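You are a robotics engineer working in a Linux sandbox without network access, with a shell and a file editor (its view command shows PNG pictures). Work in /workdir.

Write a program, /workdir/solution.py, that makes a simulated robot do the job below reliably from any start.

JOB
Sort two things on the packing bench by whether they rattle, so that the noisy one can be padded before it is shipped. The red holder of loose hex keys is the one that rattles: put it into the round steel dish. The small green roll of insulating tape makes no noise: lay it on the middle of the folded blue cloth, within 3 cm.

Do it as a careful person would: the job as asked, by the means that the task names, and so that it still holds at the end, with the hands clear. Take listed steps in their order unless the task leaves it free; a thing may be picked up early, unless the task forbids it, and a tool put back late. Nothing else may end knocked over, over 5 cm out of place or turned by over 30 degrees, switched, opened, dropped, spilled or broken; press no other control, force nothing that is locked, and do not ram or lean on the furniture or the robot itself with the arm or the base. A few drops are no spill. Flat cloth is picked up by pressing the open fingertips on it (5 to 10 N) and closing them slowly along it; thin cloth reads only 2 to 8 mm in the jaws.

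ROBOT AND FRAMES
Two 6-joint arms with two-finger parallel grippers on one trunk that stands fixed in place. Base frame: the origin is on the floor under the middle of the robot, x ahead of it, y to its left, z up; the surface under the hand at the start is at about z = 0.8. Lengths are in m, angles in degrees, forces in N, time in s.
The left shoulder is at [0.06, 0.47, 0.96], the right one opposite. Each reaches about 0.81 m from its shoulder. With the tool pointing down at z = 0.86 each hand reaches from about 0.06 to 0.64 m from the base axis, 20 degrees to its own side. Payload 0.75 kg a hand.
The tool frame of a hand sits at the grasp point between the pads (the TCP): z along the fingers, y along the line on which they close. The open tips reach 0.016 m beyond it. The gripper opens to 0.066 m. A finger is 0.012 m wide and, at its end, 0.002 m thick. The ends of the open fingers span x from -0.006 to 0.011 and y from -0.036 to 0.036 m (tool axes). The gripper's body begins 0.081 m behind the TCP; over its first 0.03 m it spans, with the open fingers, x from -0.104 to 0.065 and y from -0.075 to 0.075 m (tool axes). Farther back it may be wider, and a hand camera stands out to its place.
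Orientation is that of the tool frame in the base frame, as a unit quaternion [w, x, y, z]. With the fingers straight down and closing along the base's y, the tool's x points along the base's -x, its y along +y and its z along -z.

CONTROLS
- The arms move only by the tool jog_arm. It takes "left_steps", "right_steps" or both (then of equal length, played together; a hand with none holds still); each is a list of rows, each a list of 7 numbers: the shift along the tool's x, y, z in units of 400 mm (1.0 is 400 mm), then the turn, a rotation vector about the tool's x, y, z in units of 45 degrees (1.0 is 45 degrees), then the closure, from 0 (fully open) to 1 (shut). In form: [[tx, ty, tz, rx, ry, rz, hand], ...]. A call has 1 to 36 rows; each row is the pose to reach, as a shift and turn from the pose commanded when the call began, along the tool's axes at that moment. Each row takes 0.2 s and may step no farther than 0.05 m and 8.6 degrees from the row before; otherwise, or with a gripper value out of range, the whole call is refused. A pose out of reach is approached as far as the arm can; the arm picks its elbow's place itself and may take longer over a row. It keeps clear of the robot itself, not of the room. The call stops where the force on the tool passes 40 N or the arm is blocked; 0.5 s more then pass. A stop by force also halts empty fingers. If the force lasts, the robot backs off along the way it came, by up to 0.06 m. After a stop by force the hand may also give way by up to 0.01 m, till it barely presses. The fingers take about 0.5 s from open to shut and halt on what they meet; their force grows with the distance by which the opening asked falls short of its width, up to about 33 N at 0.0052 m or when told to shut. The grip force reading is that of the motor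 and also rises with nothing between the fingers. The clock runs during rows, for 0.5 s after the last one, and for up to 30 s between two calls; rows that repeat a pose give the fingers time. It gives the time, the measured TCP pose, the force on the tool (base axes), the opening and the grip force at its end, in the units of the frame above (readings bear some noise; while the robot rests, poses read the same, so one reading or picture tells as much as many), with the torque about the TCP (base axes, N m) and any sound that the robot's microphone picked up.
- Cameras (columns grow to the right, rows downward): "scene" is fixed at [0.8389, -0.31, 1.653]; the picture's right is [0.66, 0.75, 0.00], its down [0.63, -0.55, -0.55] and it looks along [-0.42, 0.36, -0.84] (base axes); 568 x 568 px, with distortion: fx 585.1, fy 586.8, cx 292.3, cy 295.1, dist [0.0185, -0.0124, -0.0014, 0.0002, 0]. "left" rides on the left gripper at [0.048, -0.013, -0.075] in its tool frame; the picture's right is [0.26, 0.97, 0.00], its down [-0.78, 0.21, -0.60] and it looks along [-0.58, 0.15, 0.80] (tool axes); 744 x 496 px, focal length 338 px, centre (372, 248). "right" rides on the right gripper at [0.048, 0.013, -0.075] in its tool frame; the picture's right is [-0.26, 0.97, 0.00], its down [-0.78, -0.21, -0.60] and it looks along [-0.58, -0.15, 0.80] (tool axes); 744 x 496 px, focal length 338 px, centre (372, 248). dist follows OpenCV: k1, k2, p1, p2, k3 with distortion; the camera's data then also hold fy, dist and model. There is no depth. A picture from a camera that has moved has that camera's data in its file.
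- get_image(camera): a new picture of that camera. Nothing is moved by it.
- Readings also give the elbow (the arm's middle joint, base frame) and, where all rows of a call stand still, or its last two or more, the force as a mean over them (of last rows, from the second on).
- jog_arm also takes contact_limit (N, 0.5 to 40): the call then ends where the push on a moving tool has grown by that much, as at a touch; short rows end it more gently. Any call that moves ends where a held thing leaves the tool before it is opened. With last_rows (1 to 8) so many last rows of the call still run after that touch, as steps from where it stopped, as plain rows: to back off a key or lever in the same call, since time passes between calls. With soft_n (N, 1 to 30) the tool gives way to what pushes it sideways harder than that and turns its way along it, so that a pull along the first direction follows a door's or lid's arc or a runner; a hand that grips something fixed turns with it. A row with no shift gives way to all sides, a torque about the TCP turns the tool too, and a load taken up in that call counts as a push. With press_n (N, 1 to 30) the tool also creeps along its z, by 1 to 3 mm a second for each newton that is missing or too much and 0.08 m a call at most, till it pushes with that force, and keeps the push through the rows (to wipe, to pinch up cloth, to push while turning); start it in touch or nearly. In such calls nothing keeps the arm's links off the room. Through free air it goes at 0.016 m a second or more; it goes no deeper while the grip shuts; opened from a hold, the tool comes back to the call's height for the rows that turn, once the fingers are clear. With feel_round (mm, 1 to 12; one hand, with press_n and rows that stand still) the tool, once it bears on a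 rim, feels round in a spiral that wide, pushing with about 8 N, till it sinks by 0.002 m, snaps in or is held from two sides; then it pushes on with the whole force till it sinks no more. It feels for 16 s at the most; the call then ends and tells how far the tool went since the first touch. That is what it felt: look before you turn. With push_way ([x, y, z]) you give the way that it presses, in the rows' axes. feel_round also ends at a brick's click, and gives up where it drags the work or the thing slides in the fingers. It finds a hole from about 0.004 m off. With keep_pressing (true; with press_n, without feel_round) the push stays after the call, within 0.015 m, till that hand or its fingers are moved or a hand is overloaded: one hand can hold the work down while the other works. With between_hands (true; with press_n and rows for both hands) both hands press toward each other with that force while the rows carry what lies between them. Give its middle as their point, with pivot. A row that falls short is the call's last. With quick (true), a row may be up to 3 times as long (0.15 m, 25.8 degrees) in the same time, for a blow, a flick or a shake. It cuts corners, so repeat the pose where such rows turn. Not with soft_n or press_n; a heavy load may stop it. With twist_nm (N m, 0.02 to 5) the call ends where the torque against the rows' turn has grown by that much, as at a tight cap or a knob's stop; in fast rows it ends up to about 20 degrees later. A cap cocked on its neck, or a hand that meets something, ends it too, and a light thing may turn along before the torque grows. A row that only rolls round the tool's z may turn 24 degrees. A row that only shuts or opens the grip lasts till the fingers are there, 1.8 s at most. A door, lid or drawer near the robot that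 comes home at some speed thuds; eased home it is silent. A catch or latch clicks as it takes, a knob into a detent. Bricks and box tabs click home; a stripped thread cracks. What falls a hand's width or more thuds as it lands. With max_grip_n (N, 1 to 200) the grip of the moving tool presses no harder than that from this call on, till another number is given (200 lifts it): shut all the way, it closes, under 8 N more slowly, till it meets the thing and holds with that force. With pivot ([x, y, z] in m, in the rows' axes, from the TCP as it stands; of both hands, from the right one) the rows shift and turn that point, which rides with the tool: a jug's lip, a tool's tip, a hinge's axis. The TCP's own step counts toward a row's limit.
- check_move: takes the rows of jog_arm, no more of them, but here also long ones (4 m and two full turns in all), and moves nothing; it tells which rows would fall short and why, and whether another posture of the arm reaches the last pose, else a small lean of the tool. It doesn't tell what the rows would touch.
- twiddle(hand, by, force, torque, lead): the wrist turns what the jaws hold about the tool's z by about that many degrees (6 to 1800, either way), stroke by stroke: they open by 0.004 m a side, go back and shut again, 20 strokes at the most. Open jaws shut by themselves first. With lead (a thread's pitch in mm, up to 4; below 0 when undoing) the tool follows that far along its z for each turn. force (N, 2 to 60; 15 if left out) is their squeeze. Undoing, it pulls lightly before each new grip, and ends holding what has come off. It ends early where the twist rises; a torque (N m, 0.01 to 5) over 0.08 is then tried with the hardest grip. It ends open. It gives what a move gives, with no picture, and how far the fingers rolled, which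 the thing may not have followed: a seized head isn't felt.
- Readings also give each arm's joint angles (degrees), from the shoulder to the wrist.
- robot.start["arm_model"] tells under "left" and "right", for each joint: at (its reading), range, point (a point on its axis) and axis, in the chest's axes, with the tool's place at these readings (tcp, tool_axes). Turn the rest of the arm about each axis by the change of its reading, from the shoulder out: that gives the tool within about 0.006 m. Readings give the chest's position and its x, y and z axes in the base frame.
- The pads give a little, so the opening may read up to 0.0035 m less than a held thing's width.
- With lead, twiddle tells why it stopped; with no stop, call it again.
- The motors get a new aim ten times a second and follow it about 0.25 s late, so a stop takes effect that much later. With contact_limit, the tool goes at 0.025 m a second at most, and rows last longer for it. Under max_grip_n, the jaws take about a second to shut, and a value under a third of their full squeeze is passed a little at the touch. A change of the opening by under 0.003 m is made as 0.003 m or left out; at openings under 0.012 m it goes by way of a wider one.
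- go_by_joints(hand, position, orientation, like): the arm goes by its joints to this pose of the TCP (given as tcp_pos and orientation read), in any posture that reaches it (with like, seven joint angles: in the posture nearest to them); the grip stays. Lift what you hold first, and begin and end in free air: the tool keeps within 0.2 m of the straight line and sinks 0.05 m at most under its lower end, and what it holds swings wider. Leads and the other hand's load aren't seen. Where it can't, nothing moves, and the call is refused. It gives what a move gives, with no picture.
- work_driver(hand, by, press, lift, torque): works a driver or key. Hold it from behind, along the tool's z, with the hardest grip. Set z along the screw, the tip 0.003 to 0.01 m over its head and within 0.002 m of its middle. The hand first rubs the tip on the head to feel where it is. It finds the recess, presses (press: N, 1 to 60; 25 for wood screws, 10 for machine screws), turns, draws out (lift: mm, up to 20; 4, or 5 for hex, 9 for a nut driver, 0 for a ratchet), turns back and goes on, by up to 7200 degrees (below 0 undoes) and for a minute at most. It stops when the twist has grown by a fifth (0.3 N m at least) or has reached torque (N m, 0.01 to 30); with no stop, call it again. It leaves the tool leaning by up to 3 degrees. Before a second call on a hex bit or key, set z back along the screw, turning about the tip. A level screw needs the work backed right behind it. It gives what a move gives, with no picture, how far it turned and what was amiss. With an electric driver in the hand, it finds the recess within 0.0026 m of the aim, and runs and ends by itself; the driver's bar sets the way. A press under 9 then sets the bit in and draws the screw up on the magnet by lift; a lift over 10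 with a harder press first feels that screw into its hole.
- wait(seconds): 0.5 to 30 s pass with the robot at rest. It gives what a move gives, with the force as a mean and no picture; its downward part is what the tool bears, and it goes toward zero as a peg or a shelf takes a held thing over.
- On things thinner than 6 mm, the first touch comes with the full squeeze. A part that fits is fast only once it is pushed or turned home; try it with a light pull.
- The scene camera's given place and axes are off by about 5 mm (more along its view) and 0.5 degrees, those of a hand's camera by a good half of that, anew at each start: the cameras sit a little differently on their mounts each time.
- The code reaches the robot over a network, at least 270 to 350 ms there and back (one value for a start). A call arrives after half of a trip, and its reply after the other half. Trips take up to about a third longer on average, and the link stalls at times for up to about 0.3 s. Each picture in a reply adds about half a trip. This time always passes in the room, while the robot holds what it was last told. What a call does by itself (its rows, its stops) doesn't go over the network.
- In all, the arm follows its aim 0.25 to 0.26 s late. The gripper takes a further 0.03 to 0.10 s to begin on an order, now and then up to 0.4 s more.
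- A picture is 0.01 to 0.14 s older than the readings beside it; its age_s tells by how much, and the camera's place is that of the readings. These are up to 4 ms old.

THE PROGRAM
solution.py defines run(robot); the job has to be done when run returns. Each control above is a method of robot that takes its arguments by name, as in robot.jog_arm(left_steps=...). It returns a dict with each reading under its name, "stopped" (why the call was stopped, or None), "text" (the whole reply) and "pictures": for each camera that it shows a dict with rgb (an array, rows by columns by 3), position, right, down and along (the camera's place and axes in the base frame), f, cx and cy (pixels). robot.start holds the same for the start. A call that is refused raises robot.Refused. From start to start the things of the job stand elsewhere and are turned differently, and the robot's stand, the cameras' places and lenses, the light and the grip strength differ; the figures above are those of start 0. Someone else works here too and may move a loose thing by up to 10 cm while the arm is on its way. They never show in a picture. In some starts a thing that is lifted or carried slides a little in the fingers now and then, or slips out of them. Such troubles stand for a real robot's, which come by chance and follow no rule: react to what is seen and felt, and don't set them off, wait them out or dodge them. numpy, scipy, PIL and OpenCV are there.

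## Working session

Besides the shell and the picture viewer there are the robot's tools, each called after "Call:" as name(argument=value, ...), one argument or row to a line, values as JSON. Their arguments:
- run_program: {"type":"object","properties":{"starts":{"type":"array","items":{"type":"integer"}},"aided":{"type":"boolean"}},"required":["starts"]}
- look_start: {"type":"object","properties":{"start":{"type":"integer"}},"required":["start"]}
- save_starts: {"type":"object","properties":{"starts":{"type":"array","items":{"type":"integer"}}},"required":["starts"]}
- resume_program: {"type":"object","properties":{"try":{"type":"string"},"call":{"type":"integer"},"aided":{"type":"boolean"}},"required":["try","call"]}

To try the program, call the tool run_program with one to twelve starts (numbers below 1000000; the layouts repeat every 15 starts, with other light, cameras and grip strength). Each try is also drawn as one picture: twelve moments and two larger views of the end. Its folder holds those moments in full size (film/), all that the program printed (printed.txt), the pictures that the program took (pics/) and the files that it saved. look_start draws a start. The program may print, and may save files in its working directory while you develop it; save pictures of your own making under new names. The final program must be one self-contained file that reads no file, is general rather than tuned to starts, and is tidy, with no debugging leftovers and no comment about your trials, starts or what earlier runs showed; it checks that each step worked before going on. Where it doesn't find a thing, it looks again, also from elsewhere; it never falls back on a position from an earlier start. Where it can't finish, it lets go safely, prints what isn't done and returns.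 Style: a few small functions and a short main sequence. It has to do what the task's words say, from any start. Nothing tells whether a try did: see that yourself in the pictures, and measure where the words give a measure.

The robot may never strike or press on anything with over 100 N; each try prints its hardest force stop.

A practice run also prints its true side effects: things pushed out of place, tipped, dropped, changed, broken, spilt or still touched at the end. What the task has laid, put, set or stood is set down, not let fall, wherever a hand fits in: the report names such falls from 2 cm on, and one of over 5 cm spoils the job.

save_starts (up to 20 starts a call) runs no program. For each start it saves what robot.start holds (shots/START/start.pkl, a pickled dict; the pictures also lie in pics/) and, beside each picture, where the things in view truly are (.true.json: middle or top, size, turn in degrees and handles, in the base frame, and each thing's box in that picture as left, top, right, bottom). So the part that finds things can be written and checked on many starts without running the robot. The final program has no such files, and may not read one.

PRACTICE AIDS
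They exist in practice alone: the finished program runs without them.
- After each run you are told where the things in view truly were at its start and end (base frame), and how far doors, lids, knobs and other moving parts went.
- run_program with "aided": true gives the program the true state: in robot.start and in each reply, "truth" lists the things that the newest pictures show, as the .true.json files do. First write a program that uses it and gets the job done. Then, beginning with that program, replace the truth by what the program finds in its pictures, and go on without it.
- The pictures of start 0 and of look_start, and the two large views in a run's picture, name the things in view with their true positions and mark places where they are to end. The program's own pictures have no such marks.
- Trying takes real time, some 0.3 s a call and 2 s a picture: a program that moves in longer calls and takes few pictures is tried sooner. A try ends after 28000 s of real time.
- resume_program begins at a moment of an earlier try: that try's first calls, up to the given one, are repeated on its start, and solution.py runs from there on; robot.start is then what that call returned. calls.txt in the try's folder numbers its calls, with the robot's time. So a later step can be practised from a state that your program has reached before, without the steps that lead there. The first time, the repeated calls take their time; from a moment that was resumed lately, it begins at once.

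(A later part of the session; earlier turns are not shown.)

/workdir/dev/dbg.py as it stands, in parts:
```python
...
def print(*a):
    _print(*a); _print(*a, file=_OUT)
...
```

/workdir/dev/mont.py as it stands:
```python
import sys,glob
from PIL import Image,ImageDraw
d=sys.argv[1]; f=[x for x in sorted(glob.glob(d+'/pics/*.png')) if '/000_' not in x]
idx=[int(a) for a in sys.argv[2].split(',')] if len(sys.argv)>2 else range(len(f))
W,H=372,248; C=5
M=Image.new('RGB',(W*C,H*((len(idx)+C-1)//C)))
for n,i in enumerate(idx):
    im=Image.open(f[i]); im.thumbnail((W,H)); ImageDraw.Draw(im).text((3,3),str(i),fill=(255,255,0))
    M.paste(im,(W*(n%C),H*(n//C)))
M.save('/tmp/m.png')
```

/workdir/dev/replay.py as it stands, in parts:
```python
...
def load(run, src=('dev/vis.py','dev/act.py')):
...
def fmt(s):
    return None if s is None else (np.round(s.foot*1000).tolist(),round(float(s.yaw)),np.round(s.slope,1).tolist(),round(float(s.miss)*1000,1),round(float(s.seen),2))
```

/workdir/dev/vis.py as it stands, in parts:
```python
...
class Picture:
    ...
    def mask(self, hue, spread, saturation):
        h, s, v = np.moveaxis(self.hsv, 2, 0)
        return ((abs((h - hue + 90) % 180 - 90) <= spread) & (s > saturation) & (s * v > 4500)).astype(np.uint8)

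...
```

```bash
cd /workdir && grep -n '' runs/016_start32/trace.txt | cut -c1-220 | sed -n '95,260p'
```

```text
95:     find ('blue cloth', ([380, -201, 800], 9, [-1.0, 4.2], 1.4, 0.81, ''), '')
96:     find_thing ([273, -8, 801], 58, [-0.0, 0.0], 0.3, 1.0, '')
97:     is_placed False
98:     survey False
99:   jaws [0.037] 0.037 0.0 [ 177. -220. 1009.] 
100:     choose_grip [65.22221889  0.          0.        ]
101:150 r d230 at [245 -14 926] err [1 3 1] [66  0  0] q [71  0 79  2] F [ -7 -20  -5] w37.0 
102:  pic 15 right call 63 hex [0.613, 0.203, 0.828]155.0 stee[0.613, 0.207, 0.821]-151.0 insu[0.271, -0.017, 0.809]113.0 fold[0.382, -0.21, 0.81]-171.0
103:     find_thing ([271, -2, 800], 9, [0.0, 0.0], 0.2, 0.98, '')
104:154 r d56 at [248   5 874] err [-2 -2  0] [65  0  0] q [70  0 74  3] F [ -8 -19   0] w37.0 
105:155 r d10 at [249   7 864] err [-1  0  1] [65  0  0] q [69  0 73  3] F [ -7 -18   0] w37.0 
106:157 r d6 at [250   9 860] err [0 2 2] [65  0  0] q [69  0 72  3] F [-4 -7  4] w37.0 
107:159 r d5 at [251  10 857] err [0 3 2] [65  0  0] q [70  0 71  3] F [2 4 5] w37.0 
108:160 r d5 at [250   6 849] err [ 0 -1 -4] [65  0  0] q [71  0 70  3] F [3 8 4] w37.0 
109:  pic 16 right call 69 hex [0.613, 0.203, 0.828]155.0 stee[0.613, 0.207, 0.821]-151.0 insu[0.271, -0.017, 0.809]113.0 fold[0.382, -0.21, 0.81]-171.0
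110:     find_thing ([268, -5, 799], 17, [-0.0, 0.0], 0.2, 0.85, '')
111:     line_up ([268, -5, 799], 17, [-0.0, 0.0], 0.2, 0.85, '')
112:163 r d12 at [249   5 840] err [ 2 -1  3] [65  0  0] q [73  0 68  3] F [3 5 4] w37.0 
113:165 r d11 at [248   5 830] err [1 0 1] [65  0  0] q [74  0 67  3] F [1 2 5] w37.0 
114:166 r d7 at [248   5 824] err [ 1 -1  0] [65  0  0] q [74  0 66  3] F [2 4 6] w37.0 
115:168 r d4 at [247   4 819] err [ 0 -1 -1] [65  0  0] q [74  0 65  3] F [ 0 -2  4] w37.0 
116:170 r d4 at [247   5 813] err [ 0  0 -1] [65  0  0] q [74  0 65  3] F [-1 -5  4] w37.0 
117:   jaws [0] 0.0133 32.7 [247.   6. 812.] 
118:175 r d82 at [244   0 871] err [ -3  -6 -23] [65 -3  0] q [69  0 76  3] F [ 0  1 -8] w13.3 
119:177 r d23 at [245   1 893] err [ 0  1 -1] [65 -3  0] q [67  0 79  3] F [-1 -1 -8] w13.3 
120:     pick True
121:181 r d244 at [ 290 -234  900] err [-2  4  7] [41  1  1] q [118   2  58   3] F [11 12 -1] w13.3 
122:  pic 17 right call 79 hex [0.613, 0.203, 0.828]155.0 stee[0.613, 0.207, 0.821]-151.0 insu[0.305, -0.259, 0.897]92.0 fold[0.382, -0.21, 0.81]-171.0
123:     find_near (([306, -252, 886], 41, [-0.7, -2.7], 0.1, 0.62, ''), 'exp', array([ 305., -252.,  887.]))
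124:     find ('blue cloth', None, '')
125:  pic 18 scene call 80 hex [0.613, 0.203, 0.828]155.0 stee[0.613, 0.207, 0.821]-151.0 insu[0.305, -0.259, 0.896]92.0 fold[0.382, -0.21, 0.81]-171.0
126:     find ('blue cloth', None, '')
127:186 r d89 at [ 359 -180  908] err [-1 -1  8] [41  1  0] q [97  0 66  3] F [-11 -12  -3] w13.3 
128:  pic 19 right call 82 hex [0.613, 0.203, 0.828]155.0 stee[0.613, 0.207, 0.821]-151.0 insu[0.375, -0.205, 0.905]92.0 fold[0.382, -0.21, 0.81]-171.0
129:     find ('blue cloth', ([377, -206, 800], 12, [-0.1, 3.2], 2.0, 0.28, ''), '')
130:188 r d13 at [ 361 -181  900] err [1 3 4] [41  2  0] q [98  0 64  3] F [0 1 5] w13.3 
131:190 r d12 at [ 360 -183  889] err [0 0 0] [41  2  0] q [100   0  62   3] F [1 2 6] w13.3 
132:192 r d12 at [ 361 -184  877] err [0 0 0] [41  2  0] q [101   0  60   3] F [2 2 6] w13.3 
133:194 r d12 at [ 361 -184  865] err [ 1 -1  0] [41  2  0] q [102   0  58   3] F [1 2 6] w13.3 
134:196 r d12 at [ 361 -184  853] err [1 0 0] [41  2  0] q [102   0  56   3] F [1 2 7] w13.3 
135:197 r d9 at [ 360 -184  844] err [ 0 -1  0] [41  2  0] q [103   0  54   3] F [2 1 6] w13.3 
136:199 r d5 at [ 360 -183  839] err [0 0 0] [41  2  0] q [103   0  53   3] F [3 1 6] w13.3 
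137:201 r d4 at [ 360 -183  835] err [0 0 0] [41  2  0] q [104   0  53   3] F [2 2 7] w13.3 
138:202 r d3 at [ 360 -183  832] err [0 0 1] [41  2  0] q [104   0  52   3] F [3 1 6] w13.3 
139:   jaws [0.0293] 0.0289 0.0 [ 360. -183.  831.] 
140:207 r d63 at [ 355 -188  877] err [ -6  -4 -17] [41 -1  0] q [100   0  62   3] F [ -1   0 -10] w28.9 
141:209 r d17 at [ 355 -187  893] err [ 1  1 -1] [41 -1  0] q [99  0 65  3] F [ -1   0 -10] w28.9 
142:     set_down True
143:     put_back None
144:     deliver True
145:214 r d267 at [ 289 -401 1042] err [-1 -1  2] [17  1  1] q [115   1  87  -1] F [ 6  3 -4] w28.9 
146:  pic 20 scene call 96 hex [0.613, 0.203, 0.828]155.0 stee[0.613, 0.207, 0.821]-151.0 insu[0.376, -0.211, 0.83]93.0 fold[0.382, -0.21, 0.81]-171.0
147:     find ('blue cloth', None, '')
148:     find_thing None
149:   jaws [0.066] 0.0659 0.0 [ 289. -401. 1043.] 
150:221 r d218 at [ 178 -220 1012] err [-1 -4  2] [64  0 -1] q [114  -1  81   1] F [ -4 -10  -4] w65.9 
151:  pic 21 right call 99 hex [0.613, 0.203, 0.828]155.0 stee[0.613, 0.207, 0.821]-151.0 insu[0.376, -0.211, 0.83]93.0 fold[0.382, -0.21, 0.81]-171.0
152:     find ('blue cloth', ([380, -201, 800], 9, [-1.0, 4.2], 1.3, 0.82, ''), '')
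153:     find_thing None
154:     is_placed False
155:225 r d206 at [ 298  -51 1012] err [-2  4  2] [61  0  0] q [61  0 93  0] F [-12 -19  -8] w65.9 
156:  pic 22 right call 101 hex [0.613, 0.203, 0.828]155.0 stee[0.613, 0.207, 0.821]-151.0 insu[0.376, -0.211, 0.83]93.0 fold[0.382, -0.21, 0.81]-171.0
157:     find ('blue cloth', ([405, -200, 800], 10, [-1.1, -1.2], 1.6, 0.43, ''), '')
158:     find_thing ([383, -190, 821], 46, [0.0, -0.0], 0.5, 0.33, '')
159:     is_placed False
160:     survey False
161:   jaws [0.037] 0.037 0.2 [ 299.  -50. 1012.] 
162:     choose_grip [40.8714794  0.         0.       ]
163:233 r d161 at [ 352 -184  933] err [ -1   1 -12] [41 -2  0] q [94  0 73  3] F [13 14  0] w37.0 
164:234 r d12 at [ 354 -186  945] err [1 0 0] [41  0  0] q [94  0 73  3] F [11 11 -1] w37.0 
165:  pic 23 right call 105 hex [0.613, 0.203, 0.828]155.0 stee[0.613, 0.207, 0.821]-151.0 insu[0.376, -0.211, 0.83]93.0 fold[0.382, -0.21, 0.81]-171.0
166:     find_thing ([383, -205, 819], 60, [-0.0, 0.0], 0.4, 0.85, '')
167:238 r d54 at [ 369 -186  909] err [ 0  2 16] [41  2  0] q [97  0 65  2] F [1 2 7] w37.0 
168:240 r d16 at [ 368 -188  892] err [ 0  0 -1] [41  0  0] q [98  0 64  1] F [-2 -2  3] w37.0 
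169:242 r d10 at [ 369 -187  882] err [0 0 0] [41  0  0] q [98  0 63  1] F [2 2 6] w37.0 
170:244 r d6 at [ 369 -187  877] err [1 0 0] [41  0  0] q [98  0 62  1] F [2 2 6] w37.0 
171:245 r d4 at [ 369 -187  873] err [1 0 0] [41  0  0] q [99  0 61  1] F [2 2 6] w37.0 
172:247 r d4 at [ 368 -188  869] err [0 0 0] [41  0  0] q [99  0 60  1] F [2 2 6] w37.0 
173:  pic 24 right call 112 hex [0.613, 0.203, 0.828]155.0 stee[0.613, 0.207, 0.821]-151.0 insu[0.376, -0.211, 0.83]93.0 fold[0.382, -0.21, 0.81]-171.0
174:     find_thing ([375, -203, 818], 76, [-0.0, 0.0], 0.2, 0.75, '')
175:250 r d25 at [ 357 -190  875] err [ -3  -4 -17] [41 -2  0] q [100   0  63   2] F [ 8  6 -6] w37.0 
176:252 r d18 at [ 358 -187  890] err [-2 -1 -2] [41 -1  0] q [99  0 64  3] F [ 0  0 -9] w37.0 
177:254 r d9 at [ 361 -185  891] err [ 1  1 10] [41  0  0] q [99  0 63  3] F [1 0 0] w37.0 
178:256 r d10 at [ 362 -184  887] err [2 2 6] [41  1  0] q [99  0 62  3] F [6 5 4] w37.0 
179:257 r d9 at [ 360 -185  880] err [0 1 1] [41  2  0] q [101   0  60   3] F [3 4 5] w37.0 
180:259 r d5 at [ 360 -186  877] err [0 0 2] [41  2  0] q [102   0  59   3] F [2 1 6] w37.0 
181:261 r d4 at [ 359 -186  874] err [0 0 0] [41  2  0] q [102   0  58   3] F [2 2 7] w37.0 
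182:262 r d4 at [ 360 -186  869] err [0 0 0] [41  2  0] q [102   0  58   3] F [2 2 6] w37.0 
183:264 r d2 at [ 360 -186  867] err [0 0 0] [41  2  0] q [102   0  57   3] F [2 1 6] w37.0 
184:  pic 25 right call 122 hex [0.613, 0.203, 0.828]155.0 stee[0.613, 0.207, 0.821]-151.0 insu[0.376, -0.211, 0.83]93.0 fold[0.382, -0.21, 0.81]-171.0
185:     find_thing ([377, -203, 819], 103, [-0.0, 0.0], 0.2, 0.6, '')
186:     line_up ([377, -203, 819], 103, [-0.0, 0.0], 0.2, 0.6, '')
187:266 r d12 at [ 360 -185  856] err [-1  1  1] [41  2  0] q [103   0  56   3] F [2 2 6] w37.0 
188:268 r d9 at [ 361 -186  846] err [-1  0 -1] [40  2  0] q [104   0  54   3] F [1 3 5] w37.0 
189:270 r d5 at [ 362 -186  841] err [ 0 -1  1] [40  2  0] q [104   0  53   3] F [0 2 5] w37.0 
190:272 r d4 at [ 362 -186  836] err [ 0 -1 -1] [40  2  0] q [104   0  53   3] F [1 0 6] w37.0 
191:273 r d3 at [ 363 -186  834] err [1 0 1] [40  2  0] q [104   0  52   3] F [1 1 6] w37.0 
192:   jaws [0] 0.0137 33.1 [ 362. -186.  833.] 
193:278 r d61 at [ 358 -191  876] err [ -5  -4 -18] [40 -1  0] q [100   0  62   3] F [  1  -1 -10] w13.7 
194:280 r d18 at [ 358 -190  894] err [1 1 0] [40 -1  0] q [99  0 65  3] F [  0   0 -10] w13.7 
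195:     pick True
196:283 r d75 at [ 316 -248  901] err [2 2 6] [38  1  0] q [116   0  60   3] F [11 12 -3] w13.7 
197:  pic 26 right call 132 hex [0.613, 0.203, 0.828]155.0 stee[0.613, 0.207, 0.821]-151.0 insu[0.329, -0.273, 0.896]92.0 fold[0.382, -0.21, 0.81]-171.0
198:     find_near (([330, -267, 886], 38, [-1.2, -0.9], 0.1, 0.65, ''), 'exp', array([ 329., -265.,  887.]))
199:     find ('blue cloth', ([385, -212, 800], 10, [-0.9, 2.2], 0.7, 0.34, ''), '')
200:  pic 27 scene call 133 hex [0.613, 0.203, 0.828]155.0 stee[0.613, 0.207, 0.821]-151.0 insu[0.329, -0.274, 0.896]92.0 fold[0.382, -0.21, 0.81]-171.0
201:     find ('blue cloth', None, '')
202:287 r d83 at [ 378 -195  910] err [ 0 -2  9] [37  2  0] q [97  0 66  3] F [-12 -11  -3] w13.3 
203:  pic 28 right call 135 hex [0.613, 0.203, 0.828]155.0 stee[0.613, 0.207, 0.821]-151.0 insu[0.392, -0.221, 0.905]92.0 fold[0.382, -0.21, 0.81]-171.0
204:     find ('blue cloth', ([397, -204, 800], 14, [-0.2, 0.5], 1.4, 0.22, ''), '')
205:290 r d13 at [ 379 -191  898] err [ 0 -1  1] [37  1  0] q [96  0 64  4] F [-7 -8  1] w13.3 
206:292 r d12 at [ 382 -187  889] err [3 3 3] [37  2  1] q [97  0 62  4] F [3 0 5] w13.3 
207:294 r d13 at [ 379 -189  878] err [0 1 1] [37  2  1] q [99  0 60  4] F [2 2 7] w13.3 
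208:295 r d12 at [ 378 -190  865] err [-1  0 -1] [37  2  0] q [99  0 58  4] F [-2 -1  5] w13.3 
209:297 r d12 at [ 378 -190  854] err [-1  0  1] [37  2  0] q [100   0  57   4] F [0 2 5] w13.3 
210:299 r d9 at [ 379 -190  845] err [0 1 0] [37  2  0] q [101   0  55   4] F [2 2 7] w13.3 
211:300 r d5 at [ 379 -191  840] err [0 0 0] [37  2  0] q [101   0  54   4] F [0 1 6] w13.3 
212:302 r d4 at [ 380 -190  836] err [1 0 0] [37  2  0] q [101   0  54   4] F [1 0 6] w13.3 
213:304 r d4 at [ 380 -191  833] err [0 0 1] [37  2  0] q [102   0  53   4] F [4 4 6] w13.3 
214:   jaws [0.0293] 0.0292 0.0 [ 378. -191.  832.] 
215:309 r d62 at [ 374 -195  876] err [ -5  -4 -18] [37 -1  0] q [98  0 63  4] F [  2   2 -10] w29.2 
216:311 r d18 at [ 374 -195  893] err [ 0  0 -1] [37 -1  0] q [97  0 66  4] F [ 0  1 -9] w29.2 
217:     set_down True
218:     put_back None
219:     deliver True
220:315 r d266 at [ 290 -399 1044] err [0 1 4] [17  1  1] q [114   1  87   0] F [ 8  4 -1] w29.2 
221:  pic 29 scene call 149 hex [0.613, 0.203, 0.828]155.0 stee[0.613, 0.207, 0.821]-151.0 insu[0.394, -0.218, 0.83]92.0 fold[0.382, -0.21, 0.81]-171.0
222:     find ('blue cloth', None, '')
223:     find_thing None
224:   jaws [0.066] 0.0659 0.1 [ 289. -400. 1045.] 
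225:322 r d218 at [ 177 -221 1011] err [-1 -5  1] [65  0 -1] q [114  -1  81   1] F [-4 -8 -3] w65.9 
226:  pic 30 right call 152 hex [0.613, 0.203, 0.828]155.0 stee[0.613, 0.207, 0.821]-151.0 insu[0.394, -0.218, 0.83]92.0 fold[0.382, -0.21, 0.81]-171.0
227:     find ('blue cloth', ([380, -201, 800], 9, [-1.0, 4.3], 1.4, 0.81, ''), '')
228:     find_thing None
229:     is_placed False
230:327 r d207 at [ 298  -50 1011] err [-2  4  1] [61  0  0] q [61  0 93  0] F [-6 -8 -1] w65.9 
231:  pic 31 right call 154 hex [0.613, 0.203, 0.828]155.0 stee[0.613, 0.207, 0.821]-151.0 insu[0.394, -0.218, 0.83]92.0 fold[0.382, -0.21, 0.81]-171.0
232:     find ('blue cloth', ([405, -200, 800], 10, [-1.1, -1.2], 1.6, 0.43, ''), '')
233:     find_thing ([400, -201, 822], 11, [0.0, 0.0], 0.5, 0.44, '')
234:     is_placed True
235:     survey True
236:332 r d351 at [ 292 -398 1036] err [ 2  2 -4] [17 -1  1] q [115   0  87   0] F [12  5  4] w65.9 
237:  pic 32 scene call 156 hex [0.613, 0.203, 0.828]155.0 stee[0.613, 0.207, 0.821]-151.0 insu[0.394, -0.218, 0.83]92.0 fold[0.382, -0.21, 0.81]-171.0
238:     find ('steel dish', None, [0.0, 0.0, 0.0])
239:     find_thing None
240:   jaws [0.066] 0.0659 0.1 [ 290.  400. 1041.] 
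241:340 l d217 at [ 179  221 1007] err [ 0  5 -3] [-65   0   1] q [114   0  80   0] F [-4 12 -4] w65.9 
242:  pic 33 left call 159 hex [0.613, 0.203, 0.828]155.0 stee[0.613, 0.207, 0.821]-151.0 insu[0.394, -0.218, 0.83]92.0 fold[0.382, -0.21, 0.81]-171.0
243:     find ('steel dish', None, [0.27, 0.96, 0.28])
244:     find_thing None
245:347 l d206 at [ 297   49 1011] err [-3 -6  1] [-61   0   0] q [61  0 93  0] F [-12  20 -10] w65.9 
246:  pic 34 left call 161 hex [0.613, 0.203, 0.828]155.0 stee[0.613, 0.207, 0.821]-151.0 insu[0.394, -0.218, 0.83]92.0 fold[0.382, -0.21, 0.81]-171.0
247:     find ('steel dish', None, [0.32, 0.91, 0.35])
248:     find_thing ([670, 231, 798], 126, [0.0, 0.0], 3.8, 0.58, 'SIDE')
249:354 l d255 at [ 474  230 1008] err [-2  0 -2] [-30   0  -1] q [63  0 92  0] F [-20  11  -8] w65.9 
250:  pic 35 left call 163 hex [0.613, 0.203, 0.828]155.0 stee[0.613, 0.207, 0.821]-151.0 insu[0.394, -0.218, 0.83]92.0 fold[0.382, -0.21, 0.81]-171.0
251:     find ('steel dish', ([613, 205, 801], 0, [-0.1, 0.6], 0.0, 0.87, ''), [1.25, 0.87, 1.43])
252:     find_thing ([595, 229, 836], 92, [0.0, -0.0], 6.6, 0.79, '')
253:     is_placed True
254:     survey True
255:360 l d253 at [ 294  398 1037] err [ 4 -2 -3] [-17   0   0] q [114   0  86   0] F [12 -5  4] w65.9 
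256:  pic 36 scene call 165 hex [0.613, 0.203, 0.828]155.0 stee[0.613, 0.207, 0.821]-151.0 insu[0.394, -0.218, 0.83]92.0 fold[0.382, -0.21, 0.81]-171.0
257:     find ('blue cloth', None, '')
258:     find_thing None
259:   jaws [0.066] 0.0659 0.0 [ 289. -399. 1036.] 
260:367 r d215 at [ 178 -220 1011] err [ 0 -4  1] [65  0 -1] q [114  -1  81   1] F [ -5 -11  -6] w65.9 
```

```bash
cd /workdir && grep -n '' runs/016_start43/trace.txt | cut -c1-220 | sed -n '110,260p'
```

```text
110:  pic 16 right call 73 hex [0.72, 0.175, 0.828]-25.0 stee[0.715, 0.172, 0.821]143.0 insu[0.41, 0.084, 0.809]-156.0 fold[0.449, -0.159, 0.81]107.0
111:     find ('blue cloth', ([441, -155, 800], 15, [-0.2, -0.6], 1.2, 0.47, ''), '')
112:     find_thing ([407, 89, 799], 55, [-0.0, -0.0], 0.3, 1.0, '')
113:     is_placed False
114:     survey False
115:   jaws [0.037] 0.0369 0.1 [ 176. -220. 1010.] 
116:     choose_grip [58.17740807 33.          0.        ]
117:174 r d329 at [344  39 894] err [-3  3  0] [59 32  0] q [84 -2 34  4] F [ -9 -16   1] w36.9 
118:  pic 17 right call 76 hex [0.72, 0.175, 0.828]-25.0 stee[0.715, 0.172, 0.821]143.0 insu[0.41, 0.084, 0.809]-156.0 fold[0.449, -0.159, 0.81]107.0
119:     find_thing ([410, 83, 799], 33, [-0.0, -0.0], 0.2, 0.92, '')
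120:177 r d40 at [371  60 873] err [ 1 -1  0] [58 33  0] q [76 -2 34  3] F [-11 -19   0] w36.9 
121:178 r d12 at [375  68 864] err [2 0 1] [58 33  0] q [74 -2 34  3] F [-10 -20   2] w36.9 
122:180 r d7 at [376  69 857] err [ 1 -2 -1] [58 33  0] q [73 -2 34  3] F [ -8 -18   2] w36.9 
123:182 r d6 at [379  74 854] err [2 1 1] [58 33  0] q [71 -2 34  4] F [-11 -21   0] w36.9 
124:183 r d4 at [378  75 854] err [0 1 3] [58 34  0] q [71 -2 34  4] F [-2 -5  4] w36.9 
125:185 r d4 at [378  77 851] err [0 2 2] [58 34  0] q [71 -3 33  4] F [2 2 5] w36.9 
126:186 r d3 at [378  77 849] err [0 2 1] [58 34  0] q [71 -3 33  4] F [3 6 5] w36.9 
127:  pic 18 right call 84 hex [0.72, 0.175, 0.828]-25.0 stee[0.715, 0.172, 0.821]143.0 insu[0.41, 0.084, 0.809]-156.0 fold[0.449, -0.159, 0.81]107.0
128:     find_thing ([411, 82, 800], 16, [-0.0, -0.0], 0.1, 0.9, '')
129:     line_up ([411, 82, 800], 16, [-0.0, -0.0], 0.1, 0.9, '')
130:189 r d13 at [378  76 831] err [-5 -5 -6] [58 33  0] q [71 -2 32  4] F [-12 -18   4] w36.9 
131:191 r d17 at [388  93 831] err [1 4 7] [58 34  0] q [65 -2 34  3] F [-13 -20   4] w36.9 
132:193 r d8 at [390  94 831] err [2 5 7] [59 35  0] q [65 -2 32  3] F [ 8 18 10] w36.9 
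133:194 r d8 at [389  93 831] err [-1 -1 -8] [59 35 -1] q [65 -2 33  3] F [-4 -3  3] w36.9 
134:     pick False
135:197 r d69 at [386  84 867] err [ -3  -9 -33] [58 31  0] q [62 -2 42  3] F [-2 -3 -8] w36.9 
136:199 r d33 at [388  85 900] err [2 1 0] [58 31  0] q [59 -1 47  2] F [ 0 -3 -8] w36.9 
137:205 r d514 at [ 288 -402 1042] err [-2 -2  2] [17  2  3] q [116   3  86  -3] F [8 4 3] w36.9 
138:  pic 19 scene call 92 hex [0.72, 0.175, 0.828]-25.0 stee[0.715, 0.172, 0.821]143.0 insu[0.416, 0.09, 0.809]-156.0 fold[0.449, -0.159, 0.81]107.0
139:     find ('blue cloth', None, '')
140:     find_thing None
141:   jaws [0.066] 0.066 0.0 [ 288. -402. 1042.] 
142:212 r d218 at [ 178 -222 1010] err [ 0 -6  0] [65  0 -1] q [114  -1  81   1] F [ -5 -12  -5] w66.0 
143:  pic 20 right call 95 hex [0.72, 0.175, 0.828]-25.0 stee[0.715, 0.172, 0.821]143.0 insu[0.416, 0.09, 0.809]-156.0 fold[0.449, -0.159, 0.81]107.0
144:     find ('blue cloth', ([441, -155, 800], 15, [-0.2, -0.6], 1.2, 0.48, ''), '')
145:     find_thing ([414, 94, 799], 52, [-0.0, -0.0], 0.3, 1.0, '')
146:     is_placed False
147:     survey False
148:   jaws [0.037] 0.0369 0.1 [ 177. -220. 1010.] 
149:     choose_grip [57.9312179 36.         0.       ]
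150:220 r d334 at [346  38 889] err [-5  0 -1] [58 35  0] q [87 -3 29  5] F [-10 -16   1] w36.9 
151:  pic 21 right call 98 hex [0.72, 0.175, 0.828]-25.0 stee[0.715, 0.172, 0.821]143.0 insu[0.416, 0.09, 0.809]-156.0 fold[0.449, -0.159, 0.81]107.0
152:     find_thing ([417, 88, 800], 48, [-0.0, -0.0], 0.2, 0.92, '')
153:223 r d40 at [375  64 875] err [2 1 1] [58 36  0] q [77 -2 30  3] F [-11 -19   0] w36.9 
154:225 r d12 at [378  68 864] err [ 1 -1  0] [58 36  0] q [76 -2 30  3] F [-10 -18   2] w36.9 
155:227 r d8 at [382  73 857] err [ 2  1 -1] [57 36  0] q [74 -2 30  4] F [-10 -19   2] w36.9 
156:229 r d5 at [382  75 852] err [ 1 -1 -2] [57 36  0] q [74 -2 29  4] F [-10 -19   3] w36.9 
157:230 r d5 at [384  79 850] err [1 1 2] [57 36  0] q [72 -2 29  4] F [-11 -20   1] w36.9 
158:232 r d2 at [384  80 850] err [1 1 2] [57 36  0] q [72 -2 29  4] F [2 2 4] w36.9 
159:233 r d2 at [385  80 850] err [1 2 2] [57 37  0] q [72 -2 29  4] F [4 7 5] w36.9 
160:235 r d3 at [383  78 846] err [ 0  0 -3] [57 36  0] q [73 -3 28  4] F [ 5 10  4] w36.9 
161:  pic 22 right call 107 hex [0.72, 0.175, 0.828]-25.0 stee[0.715, 0.172, 0.821]143.0 insu[0.416, 0.09, 0.809]-156.0 fold[0.449, -0.159, 0.81]107.0
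162:     find_thing ([417, 88, 800], 26, [-0.0, -0.0], 0.1, 0.9, '')
163:     line_up ([417, 88, 800], 26, [-0.0, -0.0], 0.1, 0.9, '')
164:237 r d17 at [388  87 834] err [-2 -1  0] [57 36  0] q [70 -3 29  4] F [-12 -21   2] w36.9 
165:239 r d11 at [391  93 825] err [-1  0 -1] [57 36  0] q [67 -2 29  4] F [-14 -21   2] w36.9 
166:241 r d7 at [394  98 821] err [-1  1  1] [58 36  0] q [65 -2 30  4] F [-14 -21   2] w36.9 
167:243 r d5 at [396  98 817] err [ 0 -1  0] [58 36  0] q [64 -2 30  4] F [-13 -22   3] w36.9 
168:244 r d4 at [399 102 814] err [1 2 0] [58 36  0] q [63 -2 30  3] F [-14 -23   3] w36.9 
169:   jaws [0] 0.0171 30.2 [400. 102. 814.] 
170:249 r d80 at [397  96 864] err [ -3  -6 -30] [58 34  0] q [60 -2 40  3] F [ -3  -3 -10] w17.1 
171:251 r d30 at [396  96 894] err [-1  0  0] [58 34  0] q [58 -2 44  3] F [-3 -4 -9] w17.1 
172:     pick True
173:256 r d275 at [ 357 -172  907] err [ 1  5 10] [23 31  2] q [121 -26  29  48] F [ 9 13 -2] w16.2 
174:  pic 23 right call 117 hex [0.72, 0.175, 0.828]-25.0 stee[0.715, 0.172, 0.821]143.0 insu[0.367, -0.192, 0.904]172.0 fold[0.449, -0.159, 0.81]107.0
175:     find_near (([366, -193, 893], 23, [0.6, -2.2], 0.1, 0.69, ''), 'exp', array([ 363., -193.,  893.]))
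176:     find ('blue cloth', ([445, -159, 800], 15, [-0.2, -1.0], 1.3, 0.28, ''), '')
177:  pic 24 scene call 118 hex [0.72, 0.175, 0.828]-25.0 stee[0.715, 0.172, 0.821]143.0 insu[0.367, -0.193, 0.904]172.0 fold[0.449, -0.159, 0.81]107.0
178:     find ('blue cloth', None, '')
179:260 r d86 at [ 433 -140  916] err [-3 -1  9] [23 31  1] q [103 -19  34  35] F [-13 -12  -2] w15.9 
180:  pic 25 right call 120 hex [0.72, 0.175, 0.828]-25.0 stee[0.715, 0.172, 0.821]143.0 insu[0.442, -0.161, 0.914]172.0 fold[0.449, -0.159, 0.81]107.0
181:     find ('blue cloth', ([498, -144, 800], 13, [-0.6, 0.4], 0.6, 0.23, ''), '')
182:263 r d44 at [ 415 -177  906] err [  2   1 -10] [37 32 -1] q [115  -6  25   9] F [12 12 -3] w15.9 
183:  pic 26 right call 122 hex [0.72, 0.175, 0.828]-25.0 stee[0.715, 0.172, 0.821]143.0 insu[0.428, -0.195, 0.903]-175.0 fold[0.449, -0.159, 0.81]107.0
184:     find_near (([429, -196, 893], 36, [-1.9, -3.4], 0.2, 0.62, ''), 'exp', array([ 428., -196.,  893.]))
185:     find ('blue cloth', ([492, -143, 800], 17, [-0.3, 0.4], 0.6, 0.28, ''), '')
186:  pic 27 scene call 123 hex [0.72, 0.175, 0.828]-25.0 stee[0.715, 0.172, 0.821]143.0 insu[0.428, -0.195, 0.903]-175.0 fold[0.449, -0.159, 0.81]107.0
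187:     find ('blue cloth', None, '')
188:267 r d85 at [ 479 -126  918] err [-3 -1 12] [37 34  0] q [96 -2 30  5] F [-15 -11  -2] w15.9 
189:  pic 28 right call 125 hex [0.72, 0.175, 0.828]-25.0 stee[0.715, 0.172, 0.821]143.0 insu[0.492, -0.143, 0.914]-175.0 fold[0.449, -0.159, 0.81]107.0
190:     find ('blue cloth', ([449, -156, 800], 17, [0.2, -0.1], 0.4, 0.21, ''), '')
191:271 r d132 at [ 370 -192  911] err [ 5  3 -7] [39 30  0] q [122  -5  27   8] F [12 10 -2] w15.9 
192:  pic 29 right call 127 hex [0.72, 0.175, 0.828]-25.0 stee[0.715, 0.172, 0.821]143.0 insu[0.384, -0.21, 0.907]-173.0 fold[0.449, -0.159, 0.81]107.0
193:     find_near (([384, -210, 898], 39, [-0.8, -1.4], 0.2, 0.71, ''), 'exp', array([ 384., -210.,  898.]))
194:     find ('blue cloth', ([448, -155, 800], 17, [0.3, 0.0], 1.3, 0.3, ''), '')
195:  pic 30 scene call 128 hex [0.72, 0.175, 0.828]-25.0 stee[0.715, 0.172, 0.821]143.0 insu[0.384, -0.21, 0.907]-173.0 fold[0.449, -0.159, 0.81]107.0
196:     find ('blue cloth', None, '')
197:276 r d85 at [ 430 -140  917] err [-5 -3  6] [39 30  0] q [104  -4  32   6] F [-11  -8  -1] w15.9 
198:  pic 31 right call 130 hex [0.72, 0.175, 0.828]-25.0 stee[0.715, 0.172, 0.821]143.0 insu[0.444, -0.157, 0.914]-173.0 fold[0.449, -0.159, 0.81]107.0
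199:     find ('blue cloth', ([447, -155, 800], 15, [-0.0, 0.3], 0.4, 0.27, ''), '')
200:278 r d13 at [ 434 -137  906] err [0 0 0] [39 30  0] q [104  -3  30   6] F [-13 -10   0] w15.9 
201:280 r d12 at [ 438 -133  899] err [4 4 5] [39 31  0] q [104  -3  28   6] F [1 1 6] w15.9 
202:282 r d13 at [ 435 -136  886] err [1 1 0] [39 31  0] q [106  -3  26   6] F [2 3 6] w15.9 
203:284 r d12 at [ 435 -138  875] err [ 1 -1  1] [39 31  0] q [107  -4  24   6] F [4 3 6] w15.9 
204:286 r d12 at [ 436 -137  864] err [2 0 0] [39 31  0] q [107  -4  22   7] F [3 3 6] w15.9 
205:287 r d12 at [ 434 -139  852] err [ 0 -2  1] [39 31  0] q [108  -5  20   8] F [5 2 6] w15.9 
206:289 r d9 at [ 433 -138  841] err [-1 -1 -3] [39 31  0] q [108  -5  18   8] F [-1 -2  5] w15.9 
207:291 r d4 at [ 433 -138  836] err [-1 -1 -1] [39 31  0] q [108  -6  18   9] F [-3 -3  4] w15.9 
208:292 r d4 at [ 433 -137  833] err [-1  0  1] [39 31  0] q [108  -6  17   9] F [-5 -6  6] w15.9 
209:294 r d2 at [ 434 -137  832] err [-1  0  1] [39 31  0] q [108  -6  17   9] F [-6 -6  7] w15.9 
210:   jaws [0.0319] 0.0318 0.0 [ 434. -137.  832.] 
211:299 r d62 at [ 431 -139  873] err [ -2  -2 -21] [38 29  0] q [105  -4  27   7] F [ -2  -2 -10] w31.8 
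212:302 r d21 at [ 431 -139  894] err [-1  0  0] [39 29  0] q [104  -4  30   6] F [ -1   0 -10] w31.8 
213:     set_down True
214:     put_back None
215:     deliver True
216:306 r d331 at [ 290 -398 1042] err [0 2 2] [17  1  1] q [115   1  87  -1] F [ 5  3 -3] w31.8 
217:  pic 32 scene call 145 hex [0.72, 0.175, 0.828]-25.0 stee[0.715, 0.172, 0.821]143.0 insu[0.443, -0.152, 0.83]-172.0 fold[0.444, -0.157, 0.81]107.0
218:     find ('blue cloth', None, '')
219:     find_thing None
220:   jaws [0.066] 0.066 0.1 [ 291. -399. 1043.] 
221:313 r d217 at [ 177 -221 1013] err [-1 -5  3] [65  0 -1] q [114  -1  81   1] F [ -4 -11  -5] w66.0 
222:  pic 33 right call 148 hex [0.72, 0.175, 0.828]-25.0 stee[0.715, 0.172, 0.821]143.0 insu[0.443, -0.152, 0.83]-172.0 fold[0.444, -0.157, 0.81]107.0
223:     find ('blue cloth', ([436, -153, 800], 15, [-0.2, -0.6], 1.1, 0.5, ''), '')
224:     find_thing None
225:     is_placed False
226:318 r d207 at [ 298  -51 1011] err [-2  3  1] [61  0  0] q [62  0 92  0] F [-12 -20  -9] w66.0 
227:  pic 34 right call 150 hex [0.72, 0.175, 0.828]-25.0 stee[0.715, 0.172, 0.821]143.0 insu[0.443, -0.152, 0.83]-172.0 fold[0.444, -0.157, 0.81]107.0
228:     find ('blue cloth', ([436, -156, 800], 18, [-1.8, -0.2], 1.1, 0.68, ''), '')
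229:     find_thing ([443, -156, 815], 39, [-0.0, -0.0], 0.6, 1.0, '')
230:     is_placed True
231:     survey True
232:323 r d350 at [ 292 -396 1037] err [ 2  4 -3] [17  0  1] q [114   1  87   0] F [12  5  4] w66.0 
233:  pic 35 scene call 152 hex [0.72, 0.175, 0.828]-25.0 stee[0.715, 0.172, 0.821]143.0 insu[0.443, -0.152, 0.83]-172.0 fold[0.444, -0.157, 0.81]107.0
234:     find ('steel dish', None, [0.0, 0.0, 0.0])
235:     find_thing None
236:   jaws [0.066] 0.0657 0.0 [ 292.  400. 1039.] 
237:331 l d218 at [ 178  220 1009] err [ 0  4 -1] [-65  -1   1] q [114  -1  81   0] F [-3 10 -4] w65.7 
238:  pic 36 left call 155 hex [0.72, 0.175, 0.828]-25.0 stee[0.715, 0.172, 0.821]143.0 insu[0.443, -0.152, 0.83]-172.0 fold[0.444, -0.157, 0.81]107.0
239:     find ('steel dish', None, [0.18, 0.85, 0.22])
240:     find_thing None
241:338 l d206 at [ 298   50 1011] err [-2 -4  1] [-61   0   0] q [62  0 92  0] F [-12  17  -8] w65.7 
242:  pic 37 left call 157 hex [0.72, 0.175, 0.828]-25.0 stee[0.715, 0.172, 0.821]143.0 insu[0.443, -0.152, 0.83]-172.0 fold[0.444, -0.157, 0.81]107.0
243:     find ('steel dish', None, [0.35, 0.73, 0.48])
244:     find_thing ([638, 208, 803], 87, [0.0, 0.0], 2.2, 0.21, '')
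245:345 l d253 at [ 474  231 1009] err [-2  1 -1] [-30   0   0] q [63  0 92  0] F [-18   9  -7] w65.7 
246:  pic 38 left call 159 hex [0.72, 0.175, 0.828]-25.0 stee[0.715, 0.172, 0.821]143.0 insu[0.443, -0.152, 0.83]-172.0 fold[0.444, -0.157, 0.81]107.0
247:     find ('steel dish', ([718, 192, 798], 0, [2.3, -0.3], 0.0, 1.0, ''), [1.31, 1.0, 1.31])
248:     find_thing ([728, 193, 816], 157, [0.0, -0.0], 0.8, 0.83, '')
249:     is_placed True
250:     survey True
251:352 l d252 at [ 293  398 1039] err [ 3 -2 -1] [-17   0   0] q [114   0  87   0] F [12 -4  3] w65.7 
252:  pic 39 scene call 161 hex [0.72, 0.175, 0.828]-25.0 stee[0.715, 0.172, 0.821]143.0 insu[0.443, -0.152, 0.83]-172.0 fold[0.444, -0.157, 0.81]107.0
253:     find ('blue cloth', None, '')
254:     find_thing None
255:   jaws [0.066] 0.066 0.0 [ 290. -398. 1037.] 
256:358 r d215 at [ 177 -222 1010] err [-1 -6  0] [65  0 -1] q [114  -1  81   0] F [ -4 -10  -4] w66.0 
257:  pic 40 right call 164 hex [0.72, 0.175, 0.828]-25.0 stee[0.715, 0.172, 0.821]143.0 insu[0.443, -0.152, 0.83]-172.0 fold[0.444, -0.157, 0.81]107.0
258:     find ('blue cloth', ([436, -153, 800], 105, [-0.1, -0.6], 1.1, 0.49, ''), '')
259:     find_thing None
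260:     is_placed False
```

```bash
cd /workdir && python dev/mont.py runs/016_start43 23,25,26,28,29,31,34
```

```text
(no output)
```

View /tmp/m.png

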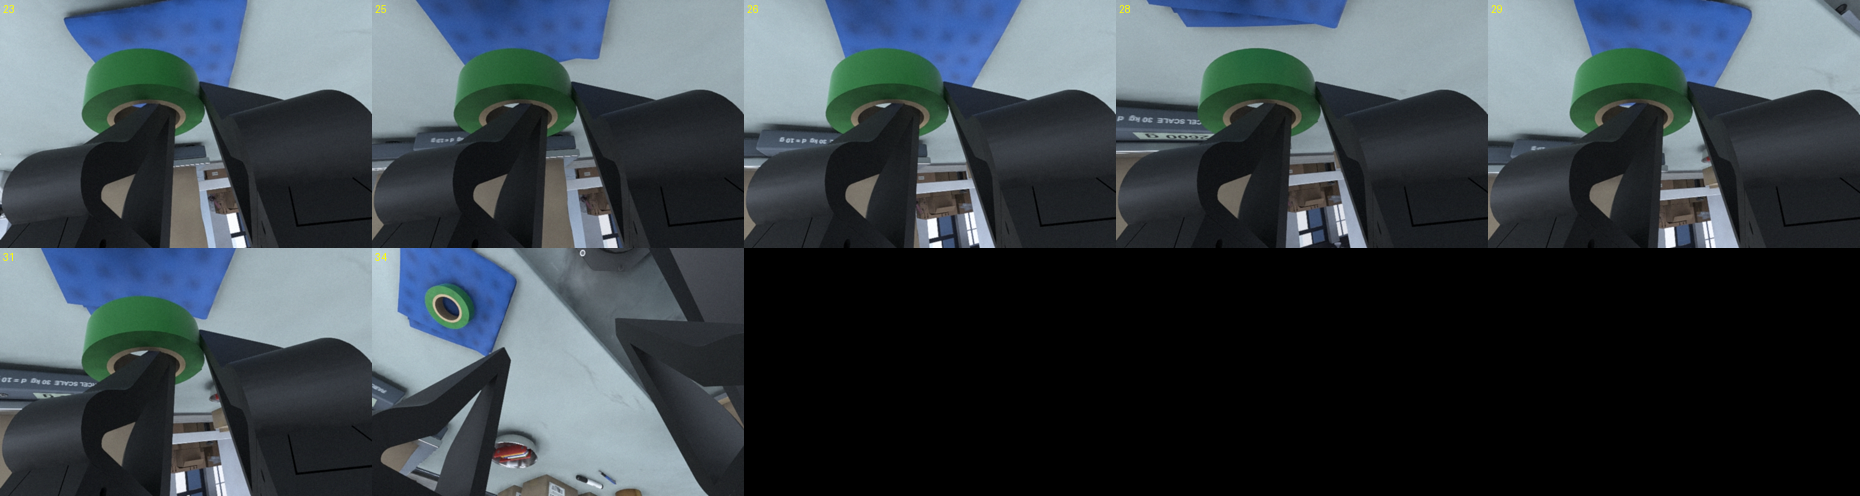

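```bash
cd /workdir && cat dev/replay.py; cat dev/t_est.py
```

```text
import pickle,glob,json,numpy as np,os
from PIL import Image
def load(run, src=('dev/vis.py','dev/act.py')):
    ns={}
    exec(''.join(open(f).read() for f in src),ns)
    log=pickle.load(open(run+'/log.pkl','rb'))
    files=[x for x in sorted(glob.glob(run+'/pics/*.png')) if '/000_' not in x]
    start=pickle.load(open(run+'/start.pkl','rb')) if os.path.exists(run+'/start.pkl') else pickle.load(open(f"shots/{run.split('start')[1]}/start.pkl",'rb'))
    class R: pass
    R.start=start
    readings=dict(start)
    hands={s:ns['Hand'](R,readings,s) for s in ('left','right')}
    def pic(i):
        n,cam,rd,data,truth=log[i][:5]
        data=dict(data,rgb=np.array(Image.open(files[i]).convert('RGB')))
        readings.update(rd)
        return (ns['Picture'](data) if cam=='scene' else hands[cam].picture(data)),hands.get(cam),truth
    return ns,log,pic
def fmt(s):
    return None if s is None else (np.round(s.foot*1000).tolist(),round(float(s.yaw)),np.round(s.slope,1).tolist(),round(float(s.miss)*1000,1),round(float(s.seen),2))
import re,glob,sys,numpy as np
np.set_printoptions(suppress=True,precision=0)
def v(s): return np.array([float(x) for x in s.split(',')])[:2]
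R={'dish':[], 'cloth':[]}
for f in sorted(sum([glob.glob(a+'/trace.txt') for a in sys.argv[1:]],[])):
    T={}; cam=None; st={}
    for l in open(f):
        m=re.match(r'  pic \d+ (\w+)',l)
        if m:
            cam=m[1]; T={k:v(x)*1000 for k,x in re.findall(r'(hex |insu|stee|fold)\[([^\]]*)\]',l)}; continue
        m=re.search(r"find \('(steel dish|blue cloth)', \(\[([^\]]*)\]",l)
        if m:
            k='dish' if 'dish' in m[1] else 'cloth'; g=T.get('stee' if k=='dish' else 'fold')
            if 'picked' not in st: st={'k':k,'sg':v(m[2]),'tg':g}
            elif cam!='scene': st['back' if st.pop('isback',0) else 'hover']=v(m[2])
        if re.search(r"find \('.*None",l): st.pop('isback',0)
        m=re.search(r"find_thing \(\[([^\]]*)\]",l)
        if m and 'k' in st and 'picked' not in st:
            t=T.get('hex ' if st['k']=='dish' else 'insu')
            if t is None: continue
            st['es' if cam=='scene' else 'eh']=v(m[1])-t
        if 'pick True' in l: st['picked']=1
        if 'put_back' in l: st={}
        m=re.search(r"find_near \(\(\[([^\]]*)\]",l)
        if m and 'k' in st:
            t=T.get('hex ' if st['k']=='dish' else 'insu'); st['isback']=1
            if t is not None: st['e']=v(m[1])-t
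        if 'set_down True' in l:
            if all(k in st and st[k] is not None for k in ('e','es','eh','tg')):
                t=st['tg']+st['e']; n=np.full(2,np.nan)
                row=[st['sg']-t, st['sg']+st['eh']-st['es']-t, st.get('back',n)-t, st.get('hover',n)-t]
                R[st['k']].append(row); print(f[5:-10],st['k'],*row)
            st={}
for k,r in R.items():
    r=np.array(r); a=np.nanmean(r[:,[1,3]],1); b=np.nanmean(r[:,1:],1)
    r=np.concatenate([r,a[:,None],b[:,None]],1); d=np.linalg.norm(r,axis=2)
    print(k,'scene, scene+delta, back, hover, avg(sd,hover), avg(all): rms',np.sqrt(np.nanmean(d**2,0)).round(1).tolist(),'max',np.nanmax(d,0),'mean',np.nanmean(r,0).round().tolist())
```

```bash
cd /workdir && cat > /tmp/t1.py <<'EOF'
import sys; sys.path.insert(0,'dev')
from replay import *
import cv2
ns,log,pic=load('runs/016_start43')
ims=[]
for i in (23,25,26,31):
    p,h,truth=pic(i)
    im=p.rgb.copy()
    m=p.mask(*ns['CLOTH'].colour)
    im[m>0]=(255,0,255)
    for o in ns['patches'](p,ns['CLOTH'],0.8):
        cv2.polylines(im,[cv2.convexHull(o.astype(np.int32))],True,(255,255,0),1)
    ims.append(im)
    print(i,fmt(ns['find_cloth'](p)))
Image.fromarray(np.vstack([np.hstack(ims[:2]),np.hstack(ims[2:])])).save('/tmp/m.png')
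EOF
python /tmp/t1.py
```

```text
23 ([445.0, -158.0, 800.0], 15, [-0.2, -1.0], 1.3, 0.28)
25 ([516.0, -138.0, 800.0], 13, [-0.2, -0.2], 0.5, 0.23)
26 ([489.0, -144.0, 800.0], 17, [-0.3, 0.4], 0.6, 0.28)
31 ([447.0, -155.0, 800.0], 104, [0.0, 0.1], 0.5, 0.29)
```

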